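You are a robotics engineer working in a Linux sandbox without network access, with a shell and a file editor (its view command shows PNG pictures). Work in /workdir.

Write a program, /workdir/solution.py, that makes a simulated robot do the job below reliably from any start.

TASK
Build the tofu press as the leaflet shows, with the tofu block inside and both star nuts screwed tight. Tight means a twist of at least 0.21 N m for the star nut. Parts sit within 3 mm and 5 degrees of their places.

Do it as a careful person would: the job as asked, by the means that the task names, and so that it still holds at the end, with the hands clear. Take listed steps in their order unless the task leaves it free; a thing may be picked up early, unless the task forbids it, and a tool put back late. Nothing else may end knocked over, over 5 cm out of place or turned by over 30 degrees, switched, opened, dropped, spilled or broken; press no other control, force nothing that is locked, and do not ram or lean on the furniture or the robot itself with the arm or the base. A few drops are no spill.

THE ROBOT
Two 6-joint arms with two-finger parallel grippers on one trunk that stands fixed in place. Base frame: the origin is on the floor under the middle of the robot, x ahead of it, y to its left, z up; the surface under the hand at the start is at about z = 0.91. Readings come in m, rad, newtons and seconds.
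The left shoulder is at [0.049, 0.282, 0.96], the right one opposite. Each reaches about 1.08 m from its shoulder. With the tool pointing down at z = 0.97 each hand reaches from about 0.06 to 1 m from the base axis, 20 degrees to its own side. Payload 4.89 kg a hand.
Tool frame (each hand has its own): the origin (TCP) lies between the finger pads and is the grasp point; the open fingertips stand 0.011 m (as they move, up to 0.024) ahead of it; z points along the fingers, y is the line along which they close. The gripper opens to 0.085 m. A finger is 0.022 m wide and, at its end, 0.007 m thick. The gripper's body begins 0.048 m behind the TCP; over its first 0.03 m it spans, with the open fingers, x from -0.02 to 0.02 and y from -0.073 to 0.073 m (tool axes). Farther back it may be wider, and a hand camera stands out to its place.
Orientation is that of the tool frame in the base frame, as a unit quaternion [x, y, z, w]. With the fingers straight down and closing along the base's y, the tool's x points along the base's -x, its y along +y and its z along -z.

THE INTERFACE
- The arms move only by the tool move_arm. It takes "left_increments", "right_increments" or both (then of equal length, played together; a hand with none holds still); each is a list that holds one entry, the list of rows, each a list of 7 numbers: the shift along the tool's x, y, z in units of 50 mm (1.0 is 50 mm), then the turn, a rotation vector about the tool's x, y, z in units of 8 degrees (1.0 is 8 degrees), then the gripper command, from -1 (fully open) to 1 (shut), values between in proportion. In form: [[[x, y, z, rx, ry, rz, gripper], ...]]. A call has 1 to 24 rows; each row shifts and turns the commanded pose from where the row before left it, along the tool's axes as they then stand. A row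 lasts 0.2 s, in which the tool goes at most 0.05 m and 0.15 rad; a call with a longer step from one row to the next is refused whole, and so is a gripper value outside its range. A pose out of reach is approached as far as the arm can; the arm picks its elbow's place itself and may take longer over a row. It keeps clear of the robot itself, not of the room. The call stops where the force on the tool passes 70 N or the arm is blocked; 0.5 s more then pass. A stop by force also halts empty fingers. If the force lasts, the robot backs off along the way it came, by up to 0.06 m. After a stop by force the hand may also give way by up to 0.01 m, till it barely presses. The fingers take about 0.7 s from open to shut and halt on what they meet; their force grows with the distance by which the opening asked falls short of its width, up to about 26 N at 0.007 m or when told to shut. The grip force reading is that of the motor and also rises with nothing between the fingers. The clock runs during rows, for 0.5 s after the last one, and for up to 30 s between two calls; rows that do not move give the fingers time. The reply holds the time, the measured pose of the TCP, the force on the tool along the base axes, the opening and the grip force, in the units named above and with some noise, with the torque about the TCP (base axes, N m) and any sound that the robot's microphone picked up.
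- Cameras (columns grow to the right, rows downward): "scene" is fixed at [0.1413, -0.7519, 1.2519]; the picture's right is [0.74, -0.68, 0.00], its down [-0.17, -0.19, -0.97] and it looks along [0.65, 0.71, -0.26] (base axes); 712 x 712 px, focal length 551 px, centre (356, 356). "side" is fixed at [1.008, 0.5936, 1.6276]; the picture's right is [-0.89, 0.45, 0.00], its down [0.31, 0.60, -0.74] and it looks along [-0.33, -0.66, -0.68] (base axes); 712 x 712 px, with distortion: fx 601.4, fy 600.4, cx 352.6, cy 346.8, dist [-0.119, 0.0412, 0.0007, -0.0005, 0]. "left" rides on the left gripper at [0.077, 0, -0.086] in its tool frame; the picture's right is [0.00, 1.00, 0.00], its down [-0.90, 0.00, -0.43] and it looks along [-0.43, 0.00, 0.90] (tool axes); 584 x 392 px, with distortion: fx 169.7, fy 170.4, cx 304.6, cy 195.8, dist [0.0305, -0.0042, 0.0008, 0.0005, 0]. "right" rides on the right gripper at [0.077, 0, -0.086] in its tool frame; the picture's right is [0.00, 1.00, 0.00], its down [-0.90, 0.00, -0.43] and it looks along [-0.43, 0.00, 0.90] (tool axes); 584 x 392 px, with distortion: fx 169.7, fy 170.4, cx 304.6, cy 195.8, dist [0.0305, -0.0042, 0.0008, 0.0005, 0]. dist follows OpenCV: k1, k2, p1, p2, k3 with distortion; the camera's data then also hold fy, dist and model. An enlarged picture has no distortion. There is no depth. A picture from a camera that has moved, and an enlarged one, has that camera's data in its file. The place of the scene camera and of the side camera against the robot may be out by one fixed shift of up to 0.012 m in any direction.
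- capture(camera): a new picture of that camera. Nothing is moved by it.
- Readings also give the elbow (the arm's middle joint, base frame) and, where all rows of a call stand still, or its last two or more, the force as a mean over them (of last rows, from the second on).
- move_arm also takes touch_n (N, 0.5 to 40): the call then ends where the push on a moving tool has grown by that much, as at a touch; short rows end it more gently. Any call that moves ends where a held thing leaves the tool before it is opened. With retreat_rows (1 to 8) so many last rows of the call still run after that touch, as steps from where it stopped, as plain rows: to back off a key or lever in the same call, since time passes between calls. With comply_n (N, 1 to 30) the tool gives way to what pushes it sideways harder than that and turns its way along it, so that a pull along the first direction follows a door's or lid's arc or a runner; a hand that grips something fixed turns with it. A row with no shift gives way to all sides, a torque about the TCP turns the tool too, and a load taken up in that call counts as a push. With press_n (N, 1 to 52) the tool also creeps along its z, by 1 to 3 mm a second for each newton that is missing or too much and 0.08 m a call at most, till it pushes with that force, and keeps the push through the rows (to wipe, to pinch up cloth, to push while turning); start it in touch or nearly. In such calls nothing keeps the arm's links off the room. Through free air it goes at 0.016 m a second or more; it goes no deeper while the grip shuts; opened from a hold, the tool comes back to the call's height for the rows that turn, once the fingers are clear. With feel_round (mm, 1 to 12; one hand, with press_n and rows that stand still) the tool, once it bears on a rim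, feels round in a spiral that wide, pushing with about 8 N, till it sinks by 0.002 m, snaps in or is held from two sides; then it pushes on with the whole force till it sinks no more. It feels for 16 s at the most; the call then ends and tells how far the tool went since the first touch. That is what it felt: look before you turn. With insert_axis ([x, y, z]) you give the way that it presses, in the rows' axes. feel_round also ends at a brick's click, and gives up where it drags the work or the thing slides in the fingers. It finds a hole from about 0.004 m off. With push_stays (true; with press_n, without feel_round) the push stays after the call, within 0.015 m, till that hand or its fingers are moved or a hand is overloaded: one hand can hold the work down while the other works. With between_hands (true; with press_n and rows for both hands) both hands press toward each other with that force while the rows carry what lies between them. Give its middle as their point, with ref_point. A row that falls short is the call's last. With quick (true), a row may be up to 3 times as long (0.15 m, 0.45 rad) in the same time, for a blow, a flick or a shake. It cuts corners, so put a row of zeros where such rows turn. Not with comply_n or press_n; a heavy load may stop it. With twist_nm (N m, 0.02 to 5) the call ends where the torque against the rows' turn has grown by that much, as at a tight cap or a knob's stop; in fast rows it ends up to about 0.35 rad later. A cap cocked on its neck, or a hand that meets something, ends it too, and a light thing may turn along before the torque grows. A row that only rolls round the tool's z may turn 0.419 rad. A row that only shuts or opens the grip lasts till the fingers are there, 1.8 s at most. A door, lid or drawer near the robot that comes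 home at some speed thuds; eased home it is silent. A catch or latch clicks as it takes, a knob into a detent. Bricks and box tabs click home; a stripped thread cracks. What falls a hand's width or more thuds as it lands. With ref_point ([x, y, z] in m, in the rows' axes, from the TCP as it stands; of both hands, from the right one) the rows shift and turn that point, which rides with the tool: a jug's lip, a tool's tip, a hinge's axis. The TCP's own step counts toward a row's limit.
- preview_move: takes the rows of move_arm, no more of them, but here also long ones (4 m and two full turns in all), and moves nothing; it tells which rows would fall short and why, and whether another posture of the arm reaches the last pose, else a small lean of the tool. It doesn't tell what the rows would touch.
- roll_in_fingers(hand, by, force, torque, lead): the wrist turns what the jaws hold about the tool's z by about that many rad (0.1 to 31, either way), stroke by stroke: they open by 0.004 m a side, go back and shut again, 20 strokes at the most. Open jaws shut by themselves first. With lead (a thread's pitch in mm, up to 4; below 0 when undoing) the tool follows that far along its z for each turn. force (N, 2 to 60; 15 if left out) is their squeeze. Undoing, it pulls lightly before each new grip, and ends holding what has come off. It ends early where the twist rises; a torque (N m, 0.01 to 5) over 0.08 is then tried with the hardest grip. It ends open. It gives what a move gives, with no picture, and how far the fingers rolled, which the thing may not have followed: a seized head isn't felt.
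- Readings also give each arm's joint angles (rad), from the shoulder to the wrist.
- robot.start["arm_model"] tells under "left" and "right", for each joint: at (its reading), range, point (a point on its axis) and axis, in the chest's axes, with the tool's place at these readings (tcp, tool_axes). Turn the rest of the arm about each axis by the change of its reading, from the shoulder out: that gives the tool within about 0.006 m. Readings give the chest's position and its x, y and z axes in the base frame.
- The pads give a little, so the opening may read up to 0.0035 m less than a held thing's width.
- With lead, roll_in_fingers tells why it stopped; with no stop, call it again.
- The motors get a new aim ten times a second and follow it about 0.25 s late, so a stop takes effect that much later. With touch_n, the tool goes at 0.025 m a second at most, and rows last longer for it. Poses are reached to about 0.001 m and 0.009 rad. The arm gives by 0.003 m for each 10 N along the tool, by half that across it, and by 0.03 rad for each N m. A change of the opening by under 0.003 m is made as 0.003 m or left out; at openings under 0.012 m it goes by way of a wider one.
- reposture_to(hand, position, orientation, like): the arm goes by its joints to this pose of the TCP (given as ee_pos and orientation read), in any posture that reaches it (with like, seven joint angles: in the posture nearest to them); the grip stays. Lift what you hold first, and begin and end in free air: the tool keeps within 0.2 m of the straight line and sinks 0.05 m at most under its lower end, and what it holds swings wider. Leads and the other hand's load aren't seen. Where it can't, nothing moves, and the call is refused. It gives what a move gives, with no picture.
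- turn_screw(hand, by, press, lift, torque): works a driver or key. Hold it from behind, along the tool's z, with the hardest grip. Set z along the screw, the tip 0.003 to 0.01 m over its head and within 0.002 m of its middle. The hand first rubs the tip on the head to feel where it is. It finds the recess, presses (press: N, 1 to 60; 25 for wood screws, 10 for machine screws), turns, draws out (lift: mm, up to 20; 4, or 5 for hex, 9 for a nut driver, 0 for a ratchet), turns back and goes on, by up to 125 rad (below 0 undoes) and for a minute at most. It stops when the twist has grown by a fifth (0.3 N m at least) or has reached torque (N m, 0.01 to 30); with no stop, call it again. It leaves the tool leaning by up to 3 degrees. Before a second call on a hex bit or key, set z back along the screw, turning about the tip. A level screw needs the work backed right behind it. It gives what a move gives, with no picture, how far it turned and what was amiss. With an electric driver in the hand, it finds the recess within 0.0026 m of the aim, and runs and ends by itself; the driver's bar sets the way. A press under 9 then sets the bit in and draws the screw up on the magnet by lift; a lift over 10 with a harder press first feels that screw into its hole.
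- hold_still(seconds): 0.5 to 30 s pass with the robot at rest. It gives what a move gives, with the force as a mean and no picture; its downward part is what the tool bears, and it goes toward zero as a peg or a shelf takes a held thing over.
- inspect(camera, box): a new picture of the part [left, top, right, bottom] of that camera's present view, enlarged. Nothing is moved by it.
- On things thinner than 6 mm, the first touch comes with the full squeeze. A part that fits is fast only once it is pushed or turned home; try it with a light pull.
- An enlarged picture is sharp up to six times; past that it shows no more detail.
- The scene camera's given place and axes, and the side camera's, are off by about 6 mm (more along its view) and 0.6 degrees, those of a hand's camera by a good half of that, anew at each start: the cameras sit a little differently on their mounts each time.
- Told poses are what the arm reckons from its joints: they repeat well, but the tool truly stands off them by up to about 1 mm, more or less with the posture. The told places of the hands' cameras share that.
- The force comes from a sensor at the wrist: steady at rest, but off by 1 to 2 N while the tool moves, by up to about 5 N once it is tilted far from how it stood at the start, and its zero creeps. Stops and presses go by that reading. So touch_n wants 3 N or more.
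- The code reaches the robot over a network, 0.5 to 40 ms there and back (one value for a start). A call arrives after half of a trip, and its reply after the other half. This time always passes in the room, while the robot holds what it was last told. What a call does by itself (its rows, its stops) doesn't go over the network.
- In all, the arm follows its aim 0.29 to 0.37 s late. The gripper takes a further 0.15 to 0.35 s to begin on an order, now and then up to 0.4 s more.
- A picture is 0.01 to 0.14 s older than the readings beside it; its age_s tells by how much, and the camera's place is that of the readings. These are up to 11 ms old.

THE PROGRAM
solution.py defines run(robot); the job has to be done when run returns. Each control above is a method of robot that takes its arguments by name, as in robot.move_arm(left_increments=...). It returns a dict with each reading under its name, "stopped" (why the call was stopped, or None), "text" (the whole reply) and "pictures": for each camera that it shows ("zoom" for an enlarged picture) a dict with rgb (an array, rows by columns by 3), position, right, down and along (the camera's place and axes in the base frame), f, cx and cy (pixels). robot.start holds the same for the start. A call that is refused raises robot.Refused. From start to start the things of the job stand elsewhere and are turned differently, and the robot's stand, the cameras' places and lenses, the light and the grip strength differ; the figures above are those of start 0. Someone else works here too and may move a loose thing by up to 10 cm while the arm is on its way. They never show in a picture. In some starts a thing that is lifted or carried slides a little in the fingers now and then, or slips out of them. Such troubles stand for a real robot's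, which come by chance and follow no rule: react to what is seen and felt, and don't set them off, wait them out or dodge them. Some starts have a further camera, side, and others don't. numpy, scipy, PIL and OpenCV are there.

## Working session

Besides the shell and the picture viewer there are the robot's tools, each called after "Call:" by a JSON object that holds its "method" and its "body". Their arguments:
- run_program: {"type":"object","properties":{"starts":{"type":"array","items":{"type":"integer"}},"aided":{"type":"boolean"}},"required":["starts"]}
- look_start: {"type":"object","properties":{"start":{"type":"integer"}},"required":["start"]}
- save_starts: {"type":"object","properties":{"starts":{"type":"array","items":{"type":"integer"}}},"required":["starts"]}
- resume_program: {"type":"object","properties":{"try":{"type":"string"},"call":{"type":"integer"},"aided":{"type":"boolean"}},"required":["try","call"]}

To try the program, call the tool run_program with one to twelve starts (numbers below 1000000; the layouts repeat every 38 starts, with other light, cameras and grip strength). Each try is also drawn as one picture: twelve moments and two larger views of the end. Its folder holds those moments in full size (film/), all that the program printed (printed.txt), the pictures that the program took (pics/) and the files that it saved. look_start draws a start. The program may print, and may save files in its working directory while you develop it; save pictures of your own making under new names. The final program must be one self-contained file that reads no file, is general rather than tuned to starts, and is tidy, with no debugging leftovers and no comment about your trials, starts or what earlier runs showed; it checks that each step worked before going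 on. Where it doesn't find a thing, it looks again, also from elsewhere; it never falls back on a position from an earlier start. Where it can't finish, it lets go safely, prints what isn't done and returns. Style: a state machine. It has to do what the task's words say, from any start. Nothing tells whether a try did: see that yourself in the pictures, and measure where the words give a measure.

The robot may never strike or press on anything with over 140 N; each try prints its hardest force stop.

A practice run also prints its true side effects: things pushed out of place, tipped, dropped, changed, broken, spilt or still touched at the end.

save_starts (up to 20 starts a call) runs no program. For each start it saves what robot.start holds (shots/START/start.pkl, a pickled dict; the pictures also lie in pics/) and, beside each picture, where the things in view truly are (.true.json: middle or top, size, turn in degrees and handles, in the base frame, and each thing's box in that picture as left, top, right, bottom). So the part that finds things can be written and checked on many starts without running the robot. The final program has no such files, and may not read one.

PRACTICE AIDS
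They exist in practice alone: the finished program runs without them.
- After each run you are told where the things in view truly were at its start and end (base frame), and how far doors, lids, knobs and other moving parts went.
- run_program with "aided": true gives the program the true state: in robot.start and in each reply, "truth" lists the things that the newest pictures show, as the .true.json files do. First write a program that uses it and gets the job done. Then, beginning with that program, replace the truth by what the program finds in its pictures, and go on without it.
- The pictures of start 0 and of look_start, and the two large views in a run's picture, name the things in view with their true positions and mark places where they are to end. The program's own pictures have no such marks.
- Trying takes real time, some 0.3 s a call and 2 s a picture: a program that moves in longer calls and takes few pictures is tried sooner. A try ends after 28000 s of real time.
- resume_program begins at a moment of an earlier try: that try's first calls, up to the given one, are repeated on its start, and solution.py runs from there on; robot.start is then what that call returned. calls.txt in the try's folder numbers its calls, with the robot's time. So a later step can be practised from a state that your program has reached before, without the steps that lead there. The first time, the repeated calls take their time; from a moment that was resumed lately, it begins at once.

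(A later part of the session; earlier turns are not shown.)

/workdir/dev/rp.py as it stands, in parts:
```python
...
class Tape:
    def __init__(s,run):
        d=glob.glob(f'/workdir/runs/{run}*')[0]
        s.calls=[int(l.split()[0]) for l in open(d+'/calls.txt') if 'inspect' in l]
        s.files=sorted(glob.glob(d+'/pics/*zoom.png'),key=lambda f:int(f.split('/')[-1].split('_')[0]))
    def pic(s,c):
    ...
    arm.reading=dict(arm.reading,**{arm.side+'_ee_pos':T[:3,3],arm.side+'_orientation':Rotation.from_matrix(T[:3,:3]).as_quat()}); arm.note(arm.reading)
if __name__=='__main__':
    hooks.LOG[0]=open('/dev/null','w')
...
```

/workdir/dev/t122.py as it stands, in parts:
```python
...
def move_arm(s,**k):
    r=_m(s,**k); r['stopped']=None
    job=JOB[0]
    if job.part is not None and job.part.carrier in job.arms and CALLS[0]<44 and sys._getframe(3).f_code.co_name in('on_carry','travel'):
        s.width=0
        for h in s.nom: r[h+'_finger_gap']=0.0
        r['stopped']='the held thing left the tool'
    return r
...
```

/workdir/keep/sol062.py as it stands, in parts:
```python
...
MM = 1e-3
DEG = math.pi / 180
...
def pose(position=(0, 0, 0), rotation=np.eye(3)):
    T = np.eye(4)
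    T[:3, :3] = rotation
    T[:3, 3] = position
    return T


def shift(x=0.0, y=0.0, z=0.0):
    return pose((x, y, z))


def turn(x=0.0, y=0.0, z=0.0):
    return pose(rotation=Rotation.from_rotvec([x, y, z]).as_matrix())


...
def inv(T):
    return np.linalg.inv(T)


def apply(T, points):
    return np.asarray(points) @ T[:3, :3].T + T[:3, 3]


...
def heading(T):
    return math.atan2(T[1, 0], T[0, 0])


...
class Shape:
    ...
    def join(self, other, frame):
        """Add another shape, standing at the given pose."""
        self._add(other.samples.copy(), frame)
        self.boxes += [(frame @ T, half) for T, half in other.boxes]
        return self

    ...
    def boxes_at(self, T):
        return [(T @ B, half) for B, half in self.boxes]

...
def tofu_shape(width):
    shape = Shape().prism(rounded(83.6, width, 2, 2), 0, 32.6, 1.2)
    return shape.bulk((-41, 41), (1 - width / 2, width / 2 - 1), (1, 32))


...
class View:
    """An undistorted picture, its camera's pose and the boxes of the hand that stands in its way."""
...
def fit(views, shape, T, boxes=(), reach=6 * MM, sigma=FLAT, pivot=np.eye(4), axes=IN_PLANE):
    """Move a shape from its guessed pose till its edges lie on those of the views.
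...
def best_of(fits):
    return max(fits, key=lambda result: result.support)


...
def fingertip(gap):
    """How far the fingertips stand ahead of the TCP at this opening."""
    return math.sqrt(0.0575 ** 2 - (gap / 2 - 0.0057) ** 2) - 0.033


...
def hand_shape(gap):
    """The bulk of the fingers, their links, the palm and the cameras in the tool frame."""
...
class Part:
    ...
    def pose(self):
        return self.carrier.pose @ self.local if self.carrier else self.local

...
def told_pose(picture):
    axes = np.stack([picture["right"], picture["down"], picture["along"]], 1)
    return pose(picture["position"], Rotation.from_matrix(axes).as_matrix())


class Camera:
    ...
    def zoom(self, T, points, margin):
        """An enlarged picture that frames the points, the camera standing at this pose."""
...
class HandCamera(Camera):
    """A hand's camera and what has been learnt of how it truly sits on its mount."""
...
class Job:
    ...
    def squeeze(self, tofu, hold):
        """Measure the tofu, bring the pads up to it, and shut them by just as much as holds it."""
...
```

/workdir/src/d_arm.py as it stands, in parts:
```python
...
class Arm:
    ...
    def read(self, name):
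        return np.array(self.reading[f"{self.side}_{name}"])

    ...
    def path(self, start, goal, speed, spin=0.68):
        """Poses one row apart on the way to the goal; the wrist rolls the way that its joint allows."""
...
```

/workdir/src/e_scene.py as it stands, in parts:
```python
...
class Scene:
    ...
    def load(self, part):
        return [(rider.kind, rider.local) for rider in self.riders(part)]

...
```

```bash
cd /workdir && cut -c1-150 runs/011_start33/printed.txt | head -40; echo ----; sed 's/\[{.*//' runs/012_start33/printed.txt | cut -c1-260 | grep -v '^$' | head -30; echo ----; sed 's/\[{.*//' runs/036_start34/printed.txt | cut -c1-300 | head -12; echo; cat dev/x7.py | head -30
```

```text
right go [ 0.3955 -0.0399  1.12  ] err [-1.1  0.1 -0.2] [-0.26  0.01  0.13] None t 327.3 F [0.6 0.  0. ] gap 0.0319 0.0 dq 0.001 slack 0.258
right go [ 0.3955 -0.0399  0.9978] err [-0.5  0.1 -0.3] [-0.26  0.01  0.23] None t 330.4 F [0.7 0.1 0.5] gap 0.0661 0.1 dq 0.001 slack 0.338
right go [ 0.3955 -0.0399  0.9578] err [-0.4  0.  -0.6] [-0.1  -0.05  0.23] None t 332.4 F [0.4 0.  0.4] gap 0.0661 0.1 dq 0.002 slack 0.36
   fine [ 0.1 -0.5 -0.6]
grip 50.5 0.0487 1.0
   TEXT [] {'stopped': None, 'time_s': 339.4}
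right go [ 0.3955 -0.0399  0.9638] err [ 0.2 -0.7 -1.4] [-0.26  0.01  0.23] None t 340.2 F [ 0.8  0.4 -1.8] gap 0.0487 1.0 dq 0.002 slack 0.357
weight [-0.34  0.34 -1.49] 0.0487 1.0
   TRUTH tofu block [ 0.395 -0.04   0.936] -131.0 0 [0.92, 0.953] {}
right go [ 0.3955 -0.0399  0.9578] err [ 0.3 -0.5  0.1] [-0.1  -0.05  0.23] None t 342.1 F [0.2 0.9 0.1] gap 0.0487 1.2 dq 0.001 slack 0.36
grip 50 0.0501 0.7
   TEXT [] {'stopped': None, 'time_s': 345.5}
right go [ 0.3955 -0.0399  0.9638] err [ 0.2 -0.5 -1.4] [-0.1  -0.05  0.23] None t 346.5 F [ 0.3 -0.3 -1.6] gap 0.0501 0.9 dq 0.002 slack 0.357
weight [-0.83 -0.34 -0.81] 0.0501 0.5
   TRUTH tofu block [ 0.395 -0.04   0.931] -131.0 0 [0.915, 0.948] {}
right go [ 0.3955 -0.0399  0.9578] err [ 0.4 -0.4  1.9] [-0.1  -0.05  0.23] None t 348.4 F [-1.2 -0.6  5.9] gap 0.0512 4.3 dq 0.002 slack 0.36
grip 49.5 0.0487 1.3
   TEXT [] {'stopped': None, 'time_s': 352.0}
right go [ 0.3955 -0.0399  0.9638] err [ 0.6 -0.6 -0.7] [-0.1  -0.05  0.23] None t 353.0 F [ 1.  -0.9 -1.5] gap 0.0487 0.5 dq 0.002 slack 0.357
weight [-0.2  -0.79 -1.38] 0.0487 0.4
   TRUTH tofu block [ 0.395 -0.04   0.936] -131.0 0 [0.92, 0.953] {}
right go [ 0.3955 -0.0399  0.9578] err [ 0.8 -0.5  0.1] [-0.1  -0.05  0.23] None t 354.9 F [ 0.8 -0.4  2. ] gap 0.0487 1.7 dq 0.002 slack 0.36
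grip 49 0.0493 0.6
   TEXT [] {'stopped': None, 'time_s': 358.1}
right go [ 0.3955 -0.0399  0.9638] err [ 0.3 -0.5 -1.4] [-0.1  -0.05  0.23] None t 359.0 F [ 0.3  0.2 -1.5] gap 0.0493 0.4 dq 0.001 slack 0.357
weight [-0.84  0.17 -1.28] 0.0493 1.4
   TRUTH tofu block [ 0.395 -0.041  0.935] -131.0 0 [0.919, 0.952] {}
right go [ 0.3955 -0.0399  0.9578] err [ 0.4 -0.4  1.9] [ 0.05 -0.1   0.23] None t 360.8 F [-0.5 -0.7  4.6] gap 0.0501 2.7 dq 0.002 slack 0.36
right go [ 0.3955 -0.0399  1.12  ] err [ 0.4 -0.1 -0.4] [ 0.05 -0.1   0.23] None t 364.1 F [0.6 0.1 0.2] gap 0.0655 0.2 dq 0.002 slack 0.258
right go [ 0.3568 -0.1458  1.12  ] err [ 0.3 -0.3 -0.5] [-0.02 -0.23  0.13] None t 366.7 F [-0.1 -0.1 -0.2] gap 0.0655 0.1 dq 0.002 slack 0.326
right go [ 0.3568 -0.1458  0.9827] err [ 0.6 -0.5 -0. ] [-0.12 -0.11  0.13] None t 370.0 F [0.6 0.2 1. ] gap 0.0496 0.0 dq 0.001 slack 0.431
right go [ 0.3568 -0.1458  0.9427] err [ 0.5 -0.4 -0.1] [-0.13 -0.22  0.13] None t 372.0 F [ 1.1  0.1 -0.1] gap 0.0496 0.0 dq 0.001 slack 0.457
   fine [-0.3  0.2 -0.1]
grip 0.0 27.2
right go [ 0.3568 -0.1458  1.12  ] err [0. 0. 0.] [-0.02 -0.23  0.13] None t 377.6 F [-0.5  0.6 -0.2] gap 0.0 27.5 dq 0.001 slack 0.326
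right go [ 0.5483 -0.0755  1.12  ] err [-0.3  0.4 -1. ] [0.13 0.1  0.29] None t 380.2 F [ 0.7 -0.4 -0.1] gap 0.0 27.4 dq 0.001 slack 0.189
right go [ 0.5483 -0.0755  1.0607] err [-0.3  0.3 -0.9] [0.13 0.1  0.29] None t 381.8 F [0.2 0.7 0.1] gap 0.0 27.9 dq 0.002 slack 0.225
   fine [-0.3  0.3  0.1]
   TRUTH star nut [-272.6  141.1   11. ] 145.0 0 [0.91, 0.933] {}
   TRUTH star nut [-330.2  121.4   11. ] 150.0 0 [0.91, 0.933] {}
----
right go [ 0.3955 -0.0405  1.12  ] err [-1.7  0.3 -0.5] [-0.2   0.16  0.13] None t 327.3 F [ 0.8 -0.1 -0.2] gap 0.0319 0.0 dq 0.002 slack 0.258
right go [ 0.3955 -0.0405  0.9978] err [-0.7 -0.4 -0.2] [-0.2   0.16  0.13] None t 330.4 F [1.  0.2 0.7] gap 0.0661 0.1 dq 0.002 slack 0.338
right go [ 0.3955 -0.0405  0.9578] err [-0.6 -0.5 -0.5] [-0.2   0.16  0.13] None t 332.4 F [ 0.6 -0.2  0.2] gap 0.0655 0.1 dq 0.001 slack 0.36
   fine [-0.1  0.4 -0.1]
grip 48 0.0484 1.9
   TEXT {'stopped': None, 'time_s': 339.4}
   TRUTH tofu block [ 0.395 -0.04   0.931] -131.0 0 [0.915, 0.948] {}
grip 47 0.0459 3.1
   TEXT {'stopped': None, 'time_s': 342.8}
   TRUTH tofu block [ 0.395 -0.04   0.931] -131.0 0 [0.915, 0.948] {}
grip 46 0.0468 2.1
   TEXT {'stopped': None, 'time_s': 346.3}
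   TRUTH tofu block [ 0.395 -0.04   0.931] -131.0 0 [0.915, 0.948] {}
grip 45 0.0456 2.8
   TEXT {'stopped': None, 'time_s': 349.8}
   TRUTH tofu block [ 0.395 -0.04   0.931] -131.0 0 [0.915, 0.948] {}
grip 44 0.0445 4.0
   TEXT {'stopped': None, 'time_s': 353.7}
   TRUTH tofu block [ 0.395 -0.04   0.931] -131.0 0 [0.915, 0.948] {}
right go [ 0.3955 -0.0405  0.9978] err [-0.3  0.6 -0.3] [-0.2   0.16  0.13] None t 356.0 F [ 0.6 -0.1  0. ] gap 0.0661 0.1 dq 0.001 slack 0.338
right go [ 0.3955 -0.0405  1.12  ] err [ 0.2 -0.5  0.4] [-0.2   0.16  0.13] None t 357.6 F [ 0.4  0.  -0.3] gap 0.0661 0.1 dq 0.002 slack 0.258
right go [ 0.291 -0.166  1.12 ] err [ 0.5 -0.1  0.9] [-0.    0.11  0.34] None t 360.1 F [0.2 0.1 0.4] gap 0.0661 0.0 dq 0.002 slack 0.361
right go [ 0.291  -0.166   0.9827] err [-0.1  0.   0.6] [-0.11  0.23  0.34] None t 363.1 F [0.7 0.5 0.2] gap 0.0501 0.1 dq 0.002 slack 0.475
   TRUTH star nut [ 0.357 -0.146  0.921] 142.0 0 [0.91, 0.933] {}
   TRUTH star nut [ 0.288 -0.113  0.921] 152.0 0 [0.91, 0.933] {}
right go [ 0.291  -0.166   0.9427] err [ 0.3 -0.4  1. ] [-0.11  0.11  0.34] None t 365.2 F [0.6 0.  0.6] gap 0.0501 0.2 dq 0.001 slack 0.505
   fine [-0.3  0.2  0.2]
grip 0.0 26.1
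right go [ 0.291 -0.166  1.12 ] err [-0.5  0.6  0.1] [-0.   -0.    0.34] None t 371.1 F [ 0.2 -0.4  0.1] gap 0.0 26.4 dq 0.001 slack 0.361
right go [ 0.5483 -0.0755  1.12  ] err [ 0.1  1.5 -0.5] [-0.07  0.36  0.4 ] None t 374.1 F [-0.3  0.3  0. ] gap 0.0 26.1 dq 0.002 slack 0.189
----
time_s: 327.1
left_ee_pos: [0.4807, 0.68, 1.2795]
left_orientation: [0.003, 1.0, -0.001, 0.001]
left_contact_force: [0.0, 0.9, 0.5]
left_mean force: [0.14, 0.9, 0.3]
left_wrist_torque: [-0.11, -0.01, 0.0]
left_finger_gap: 0.085
left_gripper_force: 0.1
left_joint angles: [-0.829, 0.019, 0.0, 1.196, 1.215, 1.567, -0.834]
left_elbow: [0.0709, 0.421, 1.385]
right_ee_pos: [0.5205, -0.1796, 0.9565]
right_orientation: [0.971, 0.239, 0.0, 0.003]

"""How the tofu shifts in the mould while the base is slid."""
import sys,os; sys.path[:0]=['/workdir/src','/workdir/dev']
import hooks
from hooks import *
class X(Job):
    def on_plan(s):
        s.part=s.scene.first(NUT); seats=s.free_seats()[:1]
        pull=s.planner.pull([(s.part,seats)],s.arms); hold=pull.hold
        s.use(hold.arm); s.approach(pull.handle,hold); s.seize(pull.handle,hold); arm=s.arm
        d=unit(pull.step); start=arm.aim
        def rep(tag):
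            tr={t['name']:np.array(t['centre']) for t in arm.robot.capture(camera='scene')['truth']+arm.robot.capture(camera=arm.side)['truth']}
            b=tr.get('press base'); print(tag,b[:2],*[f"{n[:4]} {(tr[n]-b)@d/MM:.1f}" for n in('tofu block','pressing lid','drain grid') if n in tr],arm.read('contact_force'))
        rep('start')
        for tag,n,dz,opt in(('asis',16,0,dict(touch_n=14)),('plain16',16,0,{}),('plain6',6,0,{}),('plain3',3,0,{}),('slow',48,0,{}),('down',16,-3,{}),('down6',6,-3,{})):
            T0=shift(z=dz*MM)@start
            arm.play([T0]*2)
            for a,b in((0,1),(1,0)):
                arm.play([shift(*d*30*MM*(a+(b-a)*u))@T0 for u in np.linspace(0,1,n+1)[1:]],**opt); rep(f'{tag} {a}{b}')
        s.let_go(hold.width+RELEASE_BY,50*MM)
        return State.DONE
```

```bash
cd /workdir && cat > dev/xt.py <<'EOF'
"""Squeeze experiments on the tofu, from a moment at which the open fingers stand round it."""
import json, numpy as np
def run(robot):
    s=robot.start; side=min(('left','right'),key=lambda h:s[h+'_ee_pos'][2])
    g=[s[side+'_finger_gap']*1000]
    def show(tag,r):
        t=[x for x in r.get('truth') or [] if 'tofu b' in x['name']]
        extra={k:v for k,v in r.items() if not k.startswith(('left_','right_','chest','text','pictures','truth','stopped','time_s','stops so','taken'))}
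        print(tag,'t',r['time_s'],'gap %.1f'%(1000*r[side+'_finger_gap']),'gf',r[side+'_gripper_force'],'F',r[side+'_contact_force'],r.get(side+'_mean force',''),(r['stopped'] or '')[:50],extra or '',[(x['centre'],x['size']) for x in t] or '')
    def rows(tag,rs): show(tag,robot.move_arm(**{side+'_increments':[rs]}))
    def G(mm): return 1-2*mm/85
    show('start',dict(s,stopped=None))
    for op,*a in json.load(open('/workdir/dev/exp.json')):
        if op=='grip':
            g[0]=a[-1]; rows(f'grip {a}',[[0,0,0,0,0,0,G(x)] for x in a])
        if op=='wait': rows('wait',[[0,0,0,0,0,0,G(g[0])]]*a[0])
        if op=='up': rows(f'up {a[0]}',[[0,0,-a[0]/50/a[1],0,0,0,G(g[0])]]*a[1])
        if op=='see': show('see',robot.capture(camera=side))
EOF
cat > solution.py <<'EOF'
import sys; sys.path.insert(0,'/workdir/dev')
from xt import run
EOF
echo '[["see"],["grip",52.8],["see"],["grip",46.5],["see"],["wait",3],["up",12,4],["see"],["wait",3],["up",-12,4],["grip",60],["see"]]' > dev/exp.json
python - <<'EOF'
import sys,json,glob,cv2,numpy as np
sys.path.insert(0,'/workdir')
print([l for l in open('/workdir/runs/064_start160/calls.txt')][171:176])
EOF
```

```text
['172 376.5 s move_arm\n', '173 376.5 s inspect\n', '174 378.3 s move_arm\n', '175 380.1 s move_arm\n', '176 381.2 s move_arm\n']
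```

Call:
{"method": "resume_program", "body": {"try": "064_start160", "call": 173, "aided": true}}

```text
start 160: the program crashed; ended at 377 s after 1 calls; force stops 0; side effects: none; picture: runs/065_start160/film.png
truly, at the start (base frame, m): press base middle [0.797, 0.037, 0.967], turned -134.0 degrees; long mould board middle [0.965, 0.248, 0.943], turned -129.0 degrees; short mould board middle [0.897, 0.303, 0.94], turned -129.0 degrees; long mould board middle [0.999, 0.22, 0.943], turned -129.0 degrees; short mould board middle [0.931, 0.276, 0.94], turned -129.0 degrees; drain grid middle [0.574, -0.238, 0.914], turned -170.0 degrees; tofu block middle [0.592, -0.051, 0.931], turned -147.0 degrees; pressing lid middle [0.669, -0.143, 0.926], turned -64.0 degrees; press bar middle [0.714, 0.152, 0.917], turned -142.0 degrees; star nut middle [0.485, -0.156, 0.921], turned 39.0 degrees; star nut middle [0.475, -0.087, 0.921], turned 31.0 degrees; tofu dish middle [0.592, -0.051, 0.915], turned -147.0 degrees
truly, at the end (base frame, m): press base middle [0.797, 0.037, 0.967], turned -134.0 degrees; long mould board middle [0.772, 0.061, 0.952], turned -134.0 degrees; short mould board middle [0.761, 0.001, 0.955], turned 136.0 degrees; long mould board middle [0.821, 0.014, 0.952], turned -134.0 degrees; short mould board middle [0.831, 0.074, 0.955], turned 136.0 degrees; drain grid middle [0.797, 0.037, 0.934], turned -134.0 degrees; tofu block middle [0.592, -0.051, 0.931], turned -147.0 degrees; pressing lid middle [0.669, -0.143, 0.926], turned -64.0 degrees; press bar middle [0.714, 0.152, 0.917], turned -142.0 degrees; star nut middle [0.485, -0.156, 0.921], turned 39.0 degrees; star nut middle [0.475, -0.087, 0.921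], turned 31.0 degrees; tofu dish middle [0.592, -0.051, 0.915], turned -147.0 degrees; trivet middle [0.743, -0.29, 0.919], turned -135.0 degrees; measuring jug middle [0.905, -0.127, 0.982], turned -105.0 degrees; kitchen scale tare button middle [0.954, 0.043, 0.929], slid to -0.0 (shut 0.0, open 0.002)
truly, parts that move: kitchen scale tare button slides from 0 (shut) to 2 (open) mm: -0 at the start, -0 to -0 on the way, -0 at the end
start t 376.5 gap 64.5 gf 0.1 F [0.3, -0.4, 0.3]   {'2.79 times; it has an f, cx and cy of its own': '', 'arm_model': {'left': {'at': [-0.17157, 0.0384, 0.0, 1.38701, 1.42716, 1.57115, -0.17191], 'range': [[-2.96706, 2.96706], [-1.65806, 1.95477], [0.0, 0.0], [0.03491, 2.86234], [-1.15192, 4.76475], [-2.96706, 2.96706], [-3.05433, 3.05433]], 'point': [[0.06, 0.42, 0.0], [0.0836, 0.284, 0.0], [0.0836, 0.284, 0.0], [0.0773, 0.4159, 0.4247], [0.4594, 0.4821, 0.4815], [0.4811, 0.357, 0.4815], [0.5798, 0.3741, 0.3817]], 'axis': [[0.0, 0.0, -1.0], [-0.1707, 0.9853, 0.0], [0.0, 0.0, 0.0], [-0.1707, 0.9853, 0.0], [0.1707, -0.9853, 0.0], [0.9853, 0.1707, 0.0017], [-0.0016, -0.0007, 1.0]], 'slides': [False, False, False, False, False, False, False], 'tcp': [0.5801, 0.3742, 0.2396], 'tool_axes': [[-1.0, 0.0003, -0.0016], [0.0003, 1.0, 0.0007], [0.0016, 0.0007, -1.0]]}, 'right': {'at': [0.41609, -0.19251, 0.0, 1.42908, 1.23517, 1.57027, 0.41644], 'range': [[-2.96706, 2.96706], [-1.65806, 1.95477], [0.0, 0.0], [0.03491, 2.86234], [-1.15192, 4.76475], [-2.96706, 2.96706], [-3.05433, 3.05433]], 'point': [[0.06, -0.42, 0.0], [0.0042, -0.2938, 0.0], [0.0042, -0.2938, 0.0], [-0.0172, -0.4465, 0.4171], [0.3215, -0.2968, 0.5457], [0.2702, -0.1806, 0.5457], [0.3615, -0.1402, 0.4456]], 'axis': [[0.0, 0.0, 1.0], [-0.4042, 0.9147, 0.0], [0.0, 0.0, 0.0], [-0.4042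, 0.9147, 0.0], [0.4042, -0.9147, 0.0], [-0.9147, -0.4042, 0.0013], [-0.0014, -0.0001, -1.0]], 'slides': [False, False, False, False, False, False, False], 'tcp': [0.3613, -0.1402, 0.3036], 'tool_axes': [[-1.0, 0.0003, 0.0014], [0.0003, 1.0, -0.0001], [-0.0014, -0.0001, -1.0]]}}} [([0.592, -0.051, 0.931], [0.084, 0.052, 0.033])]
Traceback (most recent call last):
  File "/workdir/dev/xt.py", line 18, in run
    if op=='see': show('see',robot.capture(camera=side))
                  ~~~~^^^^^^^^^^^^^^^^^^^^^^^^^^^^^^^^^^
  File "/workdir/dev/xt.py", line 9, in show
    print(tag,'t',r['time_s'],'gap %.1f'%(1000*r[side+'_finger_gap']),'gf',r[side+'_gripper_force'],'F',r[side+'_contact_force'],r.get(side+'_mean force',''),(r['stopped'] or '')[:50],extra or '',[(x['centre'],x['size']) for x in t] or '')
                  ~^^^^^^^^^^
KeyError: 'time_s'
```

```bash
cd /workdir && python - <<'EOF'
s=open('dev/xt.py').read()
s=s.replace("""        print(tag,'t',""","""        extra={k:v for k,v in extra.items() if k!='arm_model' and 'times;' not in k}
        if 'time_s' not in r: return print(tag,[(x['centre'],x['size']) for x in t])
        print(tag,'t',""")
open('dev/xt.py','w').write(s)
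EOF
```

```text
(no output)
```

Call:
{"method": "resume_program", "body": {"try": "064_start160", "call": 173, "aided": true}}

```text
start 160: the program ran to its end; ended at 386 s after 12 calls; force stops 0; side effects: none; picture: runs/066_start160/film.png
truly, at the start (base frame, m): press base middle [0.797, 0.037, 0.967], turned -134.0 degrees; long mould board middle [0.965, 0.248, 0.943], turned -129.0 degrees; short mould board middle [0.897, 0.303, 0.94], turned -129.0 degrees; long mould board middle [0.999, 0.22, 0.943], turned -129.0 degrees; short mould board middle [0.931, 0.276, 0.94], turned -129.0 degrees; drain grid middle [0.574, -0.238, 0.914], turned -170.0 degrees; tofu block middle [0.592, -0.051, 0.931], turned -147.0 degrees; pressing lid middle [0.669, -0.143, 0.926], turned -64.0 degrees; press bar middle [0.714, 0.152, 0.917], turned -142.0 degrees; star nut middle [0.485, -0.156, 0.921], turned 39.0 degrees; star nut middle [0.475, -0.087, 0.921], turned 31.0 degrees; tofu dish middle [0.592, -0.051, 0.915], turned -147.0 degrees
truly, at the end (base frame, m): press base middle [0.797, 0.037, 0.967], turned -134.0 degrees; long mould board middle [0.772, 0.061, 0.952], turned -134.0 degrees; short mould board middle [0.761, 0.001, 0.955], turned 136.0 degrees; long mould board middle [0.821, 0.014, 0.952], turned -134.0 degrees; short mould board middle [0.831, 0.074, 0.955], turned 136.0 degrees; drain grid middle [0.797, 0.037, 0.934], turned -134.0 degrees; tofu block middle [0.591, -0.051, 0.931], turned -147.0 degrees; pressing lid middle [0.669, -0.143, 0.926], turned -64.0 degrees; press bar middle [0.714, 0.152, 0.917], turned -142.0 degrees; star nut middle [0.485, -0.156, 0.921], turned 39.0 degrees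; star nut middle [0.475, -0.087, 0.921], turned 31.0 degrees; tofu dish middle [0.592, -0.051, 0.915], turned -147.0 degrees; trivet middle [0.743, -0.29, 0.919], turned -135.0 degrees; measuring jug middle [0.905, -0.127, 0.982], turned -105.0 degrees; kitchen scale tare button middle [0.954, 0.043, 0.929], slid to -0.0 (shut 0.0, open 0.002)
truly, parts that move: kitchen scale tare button slides from 0 (shut) to 2 (open) mm: -0 at the start, -0 to -0 on the way, -0 at the end
start t 376.5 gap 64.5 gf 0.1 F [0.3, -0.4, 0.3]    [([0.592, -0.051, 0.931], [0.084, 0.052, 0.033])]
see [([0.592, -0.051, 0.931], [0.084, 0.052, 0.033])]
grip [52.8] t 377.9 gap 53.3 gf 0.0 F [0.3, -0.5, 0.4] [0.24, -0.3, 0.23]  {"left joints allow a turn about the tool's z of": [0.873, -5.061]} [([0.592, -0.051, 0.931], [0.084, 0.052, 0.033])]
see [([0.592, -0.051, 0.931], [0.084, 0.052, 0.033])]
grip [46.5] t 379.3 gap 47.3 gf 2.4 F [0.3, 0.0, 2.1] [0.26, -0.16, 1.36]  {"left joints allow a turn about the tool's z of": [0.873, -5.061]} [([0.591, -0.051, 0.931], [0.084, 0.052, 0.033])]
see [([0.591, -0.051, 0.931], [0.084, 0.052, 0.033])]
wait t 380.7 gap 47.3 gf 2.0 F [0.3, 0.0, 2.2] [0.46, -0.19, 2.35]  {"left joints allow a turn about the tool's z of": [0.873, -5.061]} [([0.591, -0.051, 0.931], [0.084, 0.052, 0.033])]
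up 12 t 382.2 gap 46.8 gf 1.8 F [0.2, -0.2, -1.8]   {"left joints allow a turn about the tool's z of": [0.873, -5.061]} [([0.591, -0.051, 0.942], [0.084, 0.052, 0.033])]
see [([0.591, -0.051, 0.942], [0.084, 0.052, 0.033])]
wait t 383.6 gap 46.8 gf 1.7 F [-0.1, -0.2, -1.8] [0.0, -0.1, -1.84]  {"left joints allow a turn about the tool's z of": [0.873, -5.061]} [([0.591, -0.051, 0.942], [0.084, 0.052, 0.033])]
up -12 t 385.1 gap 47.3 gf 2.3 F [0.0, 0.1, 1.1]   {"left joints allow a turn about the tool's z of": [0.873, -5.061]} [([0.591, -0.051, 0.931], [0.084, 0.052, 0.033])]
grip [60] t 386.4 gap 60.1 gf 0.0 F [0.0, -0.3, 0.1] [0.1, -0.19, 0.76]  {"left joints allow a turn about the tool's z of": [0.873, -5.061]} [([0.591, -0.051, 0.931], [0.084, 0.052, 0.033])]
see [([0.591, -0.051, 0.931], [0.084, 0.052, 0.033])]
```

```bash
cd /workdir && cat > dev/tq.py <<'EOF'
"""Support of each tofu width in the picture taken before the squeeze."""
import sys,glob,json,cv2; sys.path[:0]=['/workdir/keep']
from sol062 import *
np.set_printoptions(suppress=True,linewidth=220,precision=2)
def pic(d,call):
    calls=[int(l.split()[0]) for l in open(d+'/calls.txt') if 'inspect' in l]
    files=sorted(glob.glob(d+'/pics/*zoom.png'),key=lambda f:int(f.split('/')[-1].split('_')[0]))
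    f=files[calls.index(call)]; p=json.load(open(f[:-4]+'.json')); p['rgb']=cv2.imread(f)[...,::-1]; return p
def squeezes(d):
    c=[l.split() for l in open(d+'/calls.txt')]; k=''.join(x[3][0] for x in c)
    import re
    return [m.start()+4 for m in re.finditer('(?=imMiM)'.replace('M','m').replace('immim','immimm'),k)]
def study(d,call):
    p=pic(d,call); cam=told_pose(p); tool=cam@inv(pose(HandCamera.PLACE,np.array([[0,1,0],[-.9,0,-.43],[-.43,0,.9]]).T/[1,.9975,.9975]))
    view=View(p,cam,hand_shape(.064).boxes_at(tool))
    c=apply(tool,[0,0,fingertip(.052)]); best=None
    T=shift(c[0],c[1],.915)@turn(z=heading(tool))
    r=best_of(fit([view],tofu_shape(w),T@shift(x*MM),[],6*MM,np.r_[20*MM,20*MM,2*MM,.3*DEG,.3*DEG,5*DEG]) for w in(52,49) for x in(0,))
    ws=np.arange(46,54.5,.5); s=np.array([fit([view],tofu_shape(w),r.pose,[],2*MM).support for w in ws])
    print(d[-12:],call,'dz %.1f'%((r.pose[2,3]-.915)/MM),'best',ws[s.argmax()],' '.join('%2d'%(100*x) for x in s))
if __name__=='__main__':
    for run in sys.argv[1:]:
        d='/workdir/runs/'+run
        for c in squeezes(d):
            try: study(d,c)
            except Exception as e: print(run,c,e)
EOF
time python dev/tq.py 064_start160 064_start162 064_start156 064_start157 062_start136 064_start158 064_start161 | cut -c1-110; echo '[["grip",52.8],["grip",44.8],["wait",3],["up",12,4],["see"],["up",-12,4],["grip",64],["see"]]' > dev/exp.json
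```

```text
064_start160 22 dz 0.1 best 54.0  6  7  7  7  7  7  7  6  7  7  7  6  7  7  7  7  7
064_start160 25 dz -0.9 best 52.5 22 22 21 23 23 24 23 24 24 24 24 26 25 26 26 26 25
064_start160 173 dz 2.8 best 54.0 28 28 43 43 43 43 43 43 43 43 43 45 49 49 54 62 63
064_start160 187 dz -4.3 best 52.0 25 37 36 36 37 37 37 41 45 41 44 55 60 49 44 41 40
064_start162 22 dz -0.3 best 49.5 12 11 12 12 12 10 10 12 12 12 11 12 12 12 11 12 12
064_start162 25 dz 0.6 best 46.0 35 34 34 34 32 32 33 32 32 32 31 31 31 29 28 28 27
064_start162 127 dz -0.5 best 46.0 32 32 32 32 32 31 31 30 31 31 30 30 30 30 30 31 32
064_start162 154 dz 0.8 best 49.0 38 40 40 41 48 51 59 55 50 45 45 45 46 50 47 48 50
064_start162 192 dz -0.3 best 46.5 66 68 54 52 47 48 48 47 50 53 55 57 58 57 52 49 46
064_start162 260 dz -3.4 best 49.0 11 11 11 11 12 18 19 16 16 13 13 13 13 13 14 14 10
064_start162 337 dz 0.0 best 46.0 21 18 17 15 13 13 14 13 13 13 13 13 13 12 13 12 12
064_start156 22 dz -0.1 best 50.5 11 11 10 10 11 11 11  9 11 11 10  9 10 10 10 10 10
064_start156 25 dz -0.6 best 51.5 24 24 26 26 25 25 26 24 25 27 27 27 26 27 26 26 27
064_start156 99 dz 0.7 best 47.5 35 30 35 37 33 33 31 32 33 35 34 31 32 32 31 30 30
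064_start156 127 dz -1.3 best 47.0 33 34 35 35 34 33 32 32 31 32 31 31 31 31 30 30 30
064_start156 154 dz 0.3 best 52.0 37 37 50 51 51 51 51 52 53 55 62 68 74 65 60 56 60
064_start156 167 dz 0.3 best 51.5 37 50 50 52 52 52 54 56 60 62 68 76 67 62 57 56 56
064_start156 170 dz -1.2 best 52.0 31 32 46 46 46 46 46 47 49 50 54 59 68 61 54 50 52
064_start156 186 dz -2.3 best 52.0 29 43 43 44 44 43 44 44 45 47 53 59 67 58 51 47 47
064_start156 208 dz -0.0 best 46.0 43 36 37 34 34 36 37 38 36 32 32 33 33 31 32 29 28
064_start156 252 dz 3.5 best 52.5 36 31 30 29 29 29 28 25 26 26 31 38 43 45 43 41 44
064_start156 263 dz -0.6 best 50.5 12 11 12 12 12 14 15 17 18 23 22 19 17 16 18 18 18
064_start156 293 dz -0.3 best 49.0 10 10 10 10 10 11 13 12 12 11 11 12 12 13 12 12 12
064_start157 22 dz 0.1 best 47.5  8  8  9  9  9  9  9  8  6  7  7  7  7  8  7  7  7
064_start157 25 dz -0.5 best 47.5 13 13 14 14 13 13 13 13 13 12 12 12 12 13 12 12 12
064_start157 99 dz -1.0 best 49.0 30 29 30 31 29 33 36 32 30 27 26 26 27 28 28 27 27
064_start157 123 dz -1.8 best 49.0 30 28 28 29 29 34 38 34 30 27 25 25 24 23 25 27 26
064_start157 146 dz 3.2 best 52.0 51 51 51 51 51 51 51 54 55 55 58 68 73 64 60 54 52
064_start157 149 dz 2.8 best 52.0 45 45 48 49 48 49 48 51 52 52 55 65 68 62 56 54 55
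064_start157 165 dz 1.7 best 52.0 40 40 40 42 42 42 42 43 45 46 47 59 64 57 52 50 50
064_start157 209 dz -0.2 best 47.0 12 12 13 12 12 11 11 11 11 11 11 11 11 12 10 11  8
064_start157 221 dz -0.3 best 46.0 23 22 21 20 20 20 20 19 19 18 19 19 19 19 19 20 20
062_start136 19 dz -1.8 best 48.5 34 34 35 40 38 44 44 36 36 33 33 34 33 30 29 27 27
062_start136 89 dz -1.1 best 49.0 26 25 25 25 27 27 28 25 24 24 26 25 25 25 25 26 26
062_start136 114 dz -1.1 best 46.0 34 32 32 32 33 34 34 33 33 31 31 31 30 30 30 30 30
062_start136 139 dz 0.7 best 52.0 42 42 46 53 53 53 53 55 59 62 67 73 76 68 60 59 61
062_start136 153 dz 1.2 best 52.0 44 44 45 56 57 57 57 59 64 67 65 74 81 71 67 63 62
062_start136 156 dz 1.0 best 52.0 41 41 44 52 52 52 52 54 59 61 66 72 76 67 61 59 63
062_start136 178 dz -0.2 best 46.0 39 37 35 35 32 31 31 31 31 31 29 29 29 28 28 28 28
064_start158 22 dz 0.0 best 46.0 21 20 20 18 19 19 19 19 19 19 18 20 20 17 18 18 19
064_start158 25 dz 0.9 best 47.5 36 37 38 43 41 37 33 36 38 33 30 29 30 29 29 29 29
064_start158 123 dz 0.1 best 48.5 39 40 40 40 42 43 42 42 41 41 40 39 39 37 37 37 36
064_start158 147 dz 0.8 best 52.0 40 41 55 54 55 55 54 61 64 61 63 72 77 66 64 60 60
064_start158 150 dz 0.3 best 52.0 49 50 50 52 52 52 52 55 59 59 63 70 72 65 60 56 59
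064_start158 172 dz -0.8 best 46.5 43 44 37 37 35 36 37 36 35 35 35 35 33 33 33 33 33
064_start158 194 dz -1.3 best 47.5 21 22 23 25 25 25 24 23 23 24 24 24 25 24 23 24 24
064_start158 248 dz -1.2 best 48.0 15 14 14 19 24 18 18 17 15 16 17 17 16 15 16 16 14
064_start161 19 dz -0.2 best 48.0 29 34 40 37 45 41 37 35 31 30 30 31 31 31 31 30 29
064_start161 93 dz 0.2 best 46.0 25 25 24 24 23 23 22 22 23 23 23 22 23 24 23 22 23
064_start161 96 dz 0.0 best 52.0 25 25 25 25 25 24 25 25 26 25 26 29 29 27 28 28 27
064_start161 123 dz -0.1 best 46.0 17 15 15 14 14 15 16 14 16 15 14 15 16 16 16 16 15
064_start161 159 dz 1.3 best 49.0 40 42 46 49 52 59 65 58 54 45 50 53 51 52 50 46 44
064_start161 181 dz 0.1 best 46.0 41 36 35 34 34 34 35 32 31 30 29 28 28 28 27 27 27
064_start161 225 dz -2.2 best 49.0 12 11 11 11 12 18 20 17 16 13 13 13 13 13 13 14 14
real	0m32.322s
user	0m58.434s
sys	0m0.993s
```

Call:
{"method": "resume_program", "body": {"try": "064_start160", "call": 173, "aided": true}}

```text
start 160: the program ran to its end; ended at 385 s after 8 calls; force stops 0; side effects: none; picture: runs/067_start160/film.png
truly, at the start (base frame, m): press base middle [0.797, 0.037, 0.967], turned -134.0 degrees; long mould board middle [0.965, 0.248, 0.943], turned -129.0 degrees; short mould board middle [0.897, 0.303, 0.94], turned -129.0 degrees; long mould board middle [0.999, 0.22, 0.943], turned -129.0 degrees; short mould board middle [0.931, 0.276, 0.94], turned -129.0 degrees; drain grid middle [0.574, -0.238, 0.914], turned -170.0 degrees; tofu block middle [0.592, -0.051, 0.931], turned -147.0 degrees; pressing lid middle [0.669, -0.143, 0.926], turned -64.0 degrees; press bar middle [0.714, 0.152, 0.917], turned -142.0 degrees; star nut middle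 [0.485, -0.156, 0.921], turned 39.0 degrees; star nut middle [0.475, -0.087, 0.921], turned 31.0 degrees; tofu dish middle [0.592, -0.051, 0.915], turned -147.0 degrees
truly, at the end (base frame, m): press base middle [0.797, 0.037, 0.967], turned -134.0 degrees; long mould board middle [0.772, 0.061, 0.952], turned -134.0 degrees; short mould board middle [0.761, 0.001, 0.955], turned 136.0 degrees; long mould board middle [0.821, 0.014, 0.952], turned -134.0 degrees; short mould board middle [0.831, 0.074, 0.955], turned 136.0 degrees; drain grid middle [0.797, 0.037, 0.934], turned -134.0 degrees; tofu block middle [0.591, -0.051, 0.931], turned -147.0 degrees; pressing lid middle [0.669, -0.143, 0.926], turned -64.0 degrees; press bar middle [0.714, 0.152, 0.917], turned -142.0 degrees; star nut middle [0.485, -0.156, 0.921], turned 39.0 degrees; star nut middle [0.475, -0.087, 0.921], turned 31.0 degrees; tofu dish middle [0.592, -0.051, 0.915], turned -147.0 degrees; trivet middle [0.743, -0.29, 0.919], turned -135.0 degrees; measuring jug middle [0.905, -0.127, 0.982], turned -105.0 degrees; kitchen scale tare button middle [0.954, 0.043, 0.929], slid to -0.0 (shut 0.0, open 0.002)
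truly, parts that move: kitchen scale tare button slides from 0 (shut) to 2 (open) mm: -0 at the start, -0 to -0 on the way, -0 at the end
start t 376.5 gap 64.5 gf 0.1 F [0.3, -0.4, 0.3]    [([0.592, -0.051, 0.931], [0.084, 0.052, 0.033])]
grip [52.8] t 377.9 gap 53.3 gf 0.0 F [0.4, -0.4, 0.3] [0.24, -0.3, 0.23]  {"left joints allow a turn about the tool's z of": [0.873, -5.061]} [([0.592, -0.051, 0.931], [0.084, 0.052, 0.033])]
grip [44.8] t 379.6 gap 44.7 gf 3.9 F [0.7, -0.3, 2.9] [0.35, -0.23, 1.74]  {"left joints allow a turn about the tool's z of": [0.873, -5.061]} [([0.591, -0.051, 0.931], [0.084, 0.052, 0.033])]
wait t 380.9 gap 44.7 gf 4.0 F [0.5, -0.1, 3.1] [0.54, -0.24, 2.9]  {"left joints allow a turn about the tool's z of": [0.873, -5.061]} [([0.591, -0.051, 0.931], [0.084, 0.052, 0.033])]
up 12 t 382.5 gap 44.5 gf 3.4 F [-0.1, -0.4, -1.7]   {"left joints allow a turn about the tool's z of": [0.873, -5.061]} [([0.591, -0.051, 0.943], [0.084, 0.052, 0.033])]
see [([0.591, -0.051, 0.943], [0.084, 0.052, 0.033])]
up -12 t 384.1 gap 44.7 gf 3.8 F [-0.2, -0.2, -0.3]   {"left joints allow a turn about the tool's z of": [0.873, -5.061]} [([0.591, -0.051, 0.931], [0.084, 0.052, 0.033])]
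grip [64] t 385.4 gap 64.5 gf 0.0 F [-0.1, 0.0, -0.1] [-0.25, 0.07, 0.17]  {"left joints allow a turn about the tool's z of": [0.873, -5.061]} [([0.591, -0.051, 0.931], [0.084, 0.052, 0.033])]
see [([0.591, -0.051, 0.931], [0.084, 0.052, 0.033])]
```

```bash
cd /workdir; for r in 042_start53 045_start69 053_start111 057_start119 042_start49 042_start50 050_start97; do echo "== $r $(ls runs/$r | tr '\n' ' ')"; [ -f runs/$r/log.txt ] && grep -n -i "PRINT.*tofu" -B5 runs/$r/log.txt | grep -v " scan " | cut -c1-170 | head -8; done; cat dev/tape.py | head -30; grep -n "def squeeze" -A14 runs/042_start53/solution.py runs/045_start69/solution.py | cut -d- -f3- | cut -c1-140| head -34
```

```text
== 042_start53 calls.txt film film.png log.txt pics printed.txt solution.py states views.pkl 
253-[160] == CARRY step 5 right sim 298.1 real 602 cpu 32
254-[163]      v57 watch base r10 sup 0.75 firm 0.74 seen 0.52 d [ 0.05  0.17  0.19  0.05 -0.05 -0.31] 
255-[163]      v58 align base r3 sup 0.68 firm 0.68 seen 0.99 d [-0.04 -0.17  0.16 -0.03  0.02  0.28] 
256-[163]      v57+58 reckon tofu r1 sup 0.20 firm 0.20 seen 0.76 d [ 0.55 -0.42 -0.24 -0.03 -0.03 -0.04] 
257-[163]      v57+58 reckon tofu r10 sup 0.27 firm 0.27 seen 0.84 d [-12.41   0.57 -10.36  -0.01   1.68  -0.13] 
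258:[163] PRINT carry: the tofu is not seen in the fingers
--
303-[175]      v63 locate tofu r12 sup 0.81 firm 0.79 seen 1.00 d [-1.1   0.41  0.    0.    0.    0.13] 
== 045_start69 calls.txt film film.png log.txt pics printed.txt solution.py states views.pkl 
247-[147]      v55 locate tofu r12 sup 0.77 firm 0.75 seen 1.00 d [-0.44  0.54  0.   -0.    0.    0.36] 
248-[149]      feel False short [ 0.37  0.44 -0.2 ] F [0.5 0.2 0.1] M [-0.01  0.07  0.01]
249-[151]      grip 52.8 gap 0.0525 0.0
250-[152]    ! move_arm stopped in row 1 (left hand): the held thing left the tool; the commanded pose is now the measured one {} lF [0.4, -0.2, -0.9] gap 0.0472
251-[152]      grip 46.5 gap 0.0472 0.7
252:[152] PRINT fetch: the tofu gave way in the fingers
--
276-[161]      v57+58+59 search tofu r0 sup 0.73 firm 0.00 seen 0.00 d [-0. -0.  0. -0. -0. -0.] 
== 053_start111 calls.txt film film.png pics printed.txt solution.py 
== 057_start119 calls.txt film film.png pics printed.txt solution.py 
== 042_start49 calls.txt film film.png log.txt pics printed.txt solution.py states views.pkl 
249-[161] == CARRY step 5 left sim 290.9 real 619 cpu 35
250-[164]      v61 watch base r10 sup 0.65 firm 0.63 seen 0.49 d [-0.21  0.45 -0.36 -0.14  0.01 -0.04] 
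251-[164]      v62 align base r3 sup 0.71 firm 0.67 seen 1.00 d [ 0.43 -0.28  0.61  0.04  0.1   0.05] 
252-[164]      v61+62 reckon tofu r1 sup 0.09 firm 0.07 seen 0.91 d [0.7  0.32 0.4  0.02 0.   0.08] 
253-[164]      v61+62 reckon tofu r10 sup 0.18 firm 0.22 seen 0.92 d [-2.35  0.41 -9.07  0.02 -6.93 -0.03] 
254:[164] PRINT carry: the tofu is not seen in the fingers
--
333-[197] == CHECK step 5 left sim 369.1 real 786 cpu 66
== 042_start50 calls.txt film film.png log.txt pics printed.txt solution.py states views.pkl 
308-[190] == CARRY step 5 right sim 379.4 real 822 cpu 64
309-[193]      v65 watch base r10 sup 0.64 firm 0.62 seen 0.48 d [ 0.83  0.22  1.44 -0.03  0.01 -0.09] 
310-[193]      v66 align base r3 sup 0.64 firm 0.60 seen 1.00 d [-0.36  0.06 -1.03  0.05 -0.02  0.04] 
311-[193]      v65+66 reckon tofu r1 sup 0.16 firm 0.13 seen 0.90 d [ 0.84 -0.32 -0.79  0.05  0.09 -0.13] 
312-[193]      v65+66 reckon tofu r10 sup 0.20 firm 0.19 seen 0.86 d [ 16.72   0.06  -5.57   0.07 -14.42  -0.05] 
313:[193] PRINT carry: the tofu is not seen in the fingers
== 050_start97 calls.txt film film.png log.txt pics printed.txt solution.py states views.pkl 
308-[177] == CARRY step 5 left sim 371.5 real 991 cpu 96
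309-[180]      v63 watch base r10 sup 0.66 firm 0.65 seen 0.51 d [-0.02 -0.15  0.35 -0.02  0.07 -0.11] 
310-[180]      v64 align base r3 sup 0.74 firm 0.70 seen 1.00 d [ 0.1   0.23 -0.48  0.05  0.03  0.11] 
311-[180]      v63+64 reckon tofu r1 sup 0.22 firm 0.21 seen 0.90 d [ 0.7  -0.25 -0.3  -0.02 -0.12 -0.16] 
312-[180]      v63+64 reckon tofu r10 sup 0.25 firm 0.25 seen 0.92 d [ 4.23 -0.07 -4.67  0.05 -9.6   0.07] 
313:[180] PRINT carry: the tofu is not seen in the fingers
"""tape.py RUN [last call]: runs the present code against the recorded pictures of an unaided try."""
import sys,json; sys.path.insert(0,'/workdir/dev')
from rp import *
class End(BaseException): pass
class Fake:
    Refused=KeyError
    def __init__(s,run,last):
        s.tape=Tape(run); d=glob.glob(f'/workdir/runs/{run}*')[0]; s.q=[c for c in s.tape.calls if c<=last]
        s.start=dict(load_start(int(d.split('start')[1])%38)); s.start['pictures']={}
        for n in('scene','left','right'):
            f=glob.glob(d+f'/pics/*_{n}.png')[0]; p=json.load(open(f[:-3]+'json')); p['rgb']=np.array(Image.open(f).convert('RGB')); s.start['pictures'][n]=p
        s.start['stopped']=None; s.mount=pose([.077,0,-.086],np.eye(3))
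        ref=load_start(int(d.split('start')[1])%38)
        s.nom={h:inv(pose(ref[h+'_ee_pos'],Rotation.from_quat(ref[h+'_orientation']).as_matrix()))@told_pose(ref['pictures'][h]) for h in('left','right')}
        for h in s.nom: s.set(s.start,h,told_pose(s.start['pictures'][h])@inv(s.nom[h]))
        s.r=dict(s.start); s.last=s.r; s.width=.01
    def set(s,r,h,T): r[h+'_ee_pos']=T[:3,3].copy(); r[h+'_orientation']=Rotation.from_matrix(T[:3,:3]).as_quat()
    def move_arm(s,**k):
        for h in s.nom:
            if h+'_increments' in k:
                T=[a for a in JOB[0].arms if a.side==h][0].aim
                for row in k[h+'_increments'][0]: T=T@twist(np.r_[np.array(row[:3])*ROW_SHIFT,np.array(row[3:6])*ROW_TURN])
                s.set(s.r,h,T); s.r[h+'_finger_gap']=max((1-row[6])/2*OPENING,s.width)
        return s.r
    def inspect(s,camera,box):
        if not s.q: raise End
        c=s.q.pop(0); CALLS[0]=c; p=s.tape.pic(c)
        if camera in s.nom:
            T=told_pose(p)@inv(s.nom[camera]); was=np.array(s.r[camera+'_ee_pos']); s.set(s.r,camera,T)
            if norm(T[:3,3]-was)>2.5*MM: P('   TAPE differs by',(T[:3,3]-was)/MM)
```

```bash
cd /workdir && cat runs/036_start34/solution.py | head -5; grep -v "^left_\|^right_\|^chest" runs/036_start34/printed.txt | sed "s/\[{'name.*//" | cut -c1-330 | grep -v '^$' | tail -22; cat dev/x4.py | cut -c1-200 | head -30; echo; grep "grip 4[0-9]\|grip 5[0-9]" runs/04[2-9]*/log.txt runs/05*/log.txt -h | awk '$3>44 && $3<48 {printf "%s/%.1f/%s  ", $3,$5*1000,$6}'
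```

```text
import sys; sys.path[:0]=['/workdir/dev']
from x5 import *
class X(Job):
    def on_fetch(s):
        arm=s.arm; arm.reading=arm.robot.start; arm.aim=arm.pose; arm.opening=arm.gap
time_s: 327.1
right joints allow a turn about the tool's z of: [0.175, -5.934]
stopped in row 
44.8:45.2/0.5 
45.98 
58:58.5/0.0 
47.78 
58:58.5/0.1
47.91 
"""Natural troubles: on a lost part take pictures, note the truth and go on with the next part."""
import sys,os; sys.path[:0]=['/workdir/src','/workdir/dev']
import hooks
from hooks import *
DATA=[]
class X(Job):
    def on_recover(s):
        part,arm=s.part,s.arm
        if part is None: return State.SURVEY
        if part.carrier is not arm and part.carrier is not s.base: return Job.on_recover(s)
        last=part.pose; P('   LOST at',(last[:3,3]-[0,0,COUNTER])/MM,'from home',(last-part.home)[:3,3]/MM,'gap',arm.gap)
        arm.play([arm.aim]*3)
        if arm.gap>part.kind.grip.width*MM-5*MM and part.kind is not TOFU and part.carrier is arm: P('   still held'); return State.GIVE_UP
        part.put(last,None); s.scene.parts.remove(part); ns=[]; tr={}
        target=np.r_[last[:2,3],COUNTER]
        arm.lift(TRANSIT-arm.aim[2,3])
        for d in((0,0,0),(-.1,-.08,0),(-.08,.1,0)):
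            T=s.camera.vantage(target+d,.36,math.pi)
            if T is None: continue
            arm.opening=OPENING; arm.travel(T,TRANSIT)
            ns.append(s.camera.look(target+np.c_[circle(.2),np.zeros(24)]).log['n']); tr[ns[-1]]=arm.robot.last.get('truth')
        sv=s.watcher.look(target+np.c_[circle(.18),np.arange(24)%2*.1],arm.boxes).log['n']
        DATA.append(dict(step=s.step,kind=part.kind.name,share=0,last=last,views=ns,scene=sv,aligned=s.watcher.aligned,truth=tr,
                         parts=[(p.kind.name,p.pose) for p in s.scene.parts]))
        pickle.dump(DATA,open('data.pkl','wb'))
        s.step+=1; s.tries=0
        return State.PLAN if s.step<10 else State.DONE
    def on_screw(s):
        arm=s.arm; s.line_up(); arm.play([arm.aim]*8,press_n=6)
        if abs(s.heights().mean()-STUD_TOP*MM)>2.5*MM: raise Trouble("the nut does not sit on its stud")

46.5/47.3/1.9  46.5/47.4/2.0  46.5/47.4/0.0  45.7/45.4/3.2  44.1/44.8/0.1  46.5/47.3/1.8  46.5/46.0/0.2  46.2/47.5/1.9  46.5/45.1/3.6  44.1/44.8/0.1  44.1/44.8/0.1  46.5/47.6/1.4  46.5/47.3/2.5  46.5/46.8/0.0  46.2/46.8/0.1  46.5/47.3/1.6  46.5/47.3/0.2  45.7/45.2/3.8  46.5/46.8/1.8  46.5/46.8/0.1  46.2/46.8/2.1  46.5/46.8/2.1  46.5/45.6/3.1  46.5/47.1/2.2  46.5/46.7/0.1  45.7/46.7/2.5  46.5/47.5/2.3  46.5/47.1/2.2  46.5/47.3/2.0  46.0/46.8/2.4  46.5/46.7/1.8  46.5/47.2/1.7  44.1/43.5/0.1  46.5/47.2/0.7  44.5/45.2/2.0  46.5/47.3/2.5  46.5/47.5/2.9  46.5/47.6/1.9  46.5/46.8/2.8  46.5/47.3/1.7  46.5/47.2/2.4  46.5/47.3/2.0  46.5/47.3/2.0  46.5/47.2/2.2  46.5/46.7/2.0  46.5/47.2/2.2  46.5/47.3/2.4  46.5/47.3/2.1  46.5/44.4/3.8  46.5/47.6/2.5  46.5/47.3/2.1  46.5/47.5/1.1  46.5/47.3/2.1  46.5/46.7/2.5  46.5/46.9/2.2  46.5/46.7/1.9  46.0/43.9/4.7  45.0/45.6/0.1  46.5/47.2/2.2  46.5/47.5/2.1  46.5/47.2/1.9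  45.0/45.2/0.1  46.5/46.8/2.8  45.0/45.6/0.0  45.0/44.8/0.0  46.5/46.9/2.1  46.5/46.9/0.0  46.5/47.2/2.4  46.5/47.2/2.4  46.5/47.6/1.4  46.5/47.5/2.0  44.1/43.9/0.2  44.1/43.9/0.0  46.5/47.6/1.9  46.5/47.2/2.0  46.5/44.8/3.9  
```

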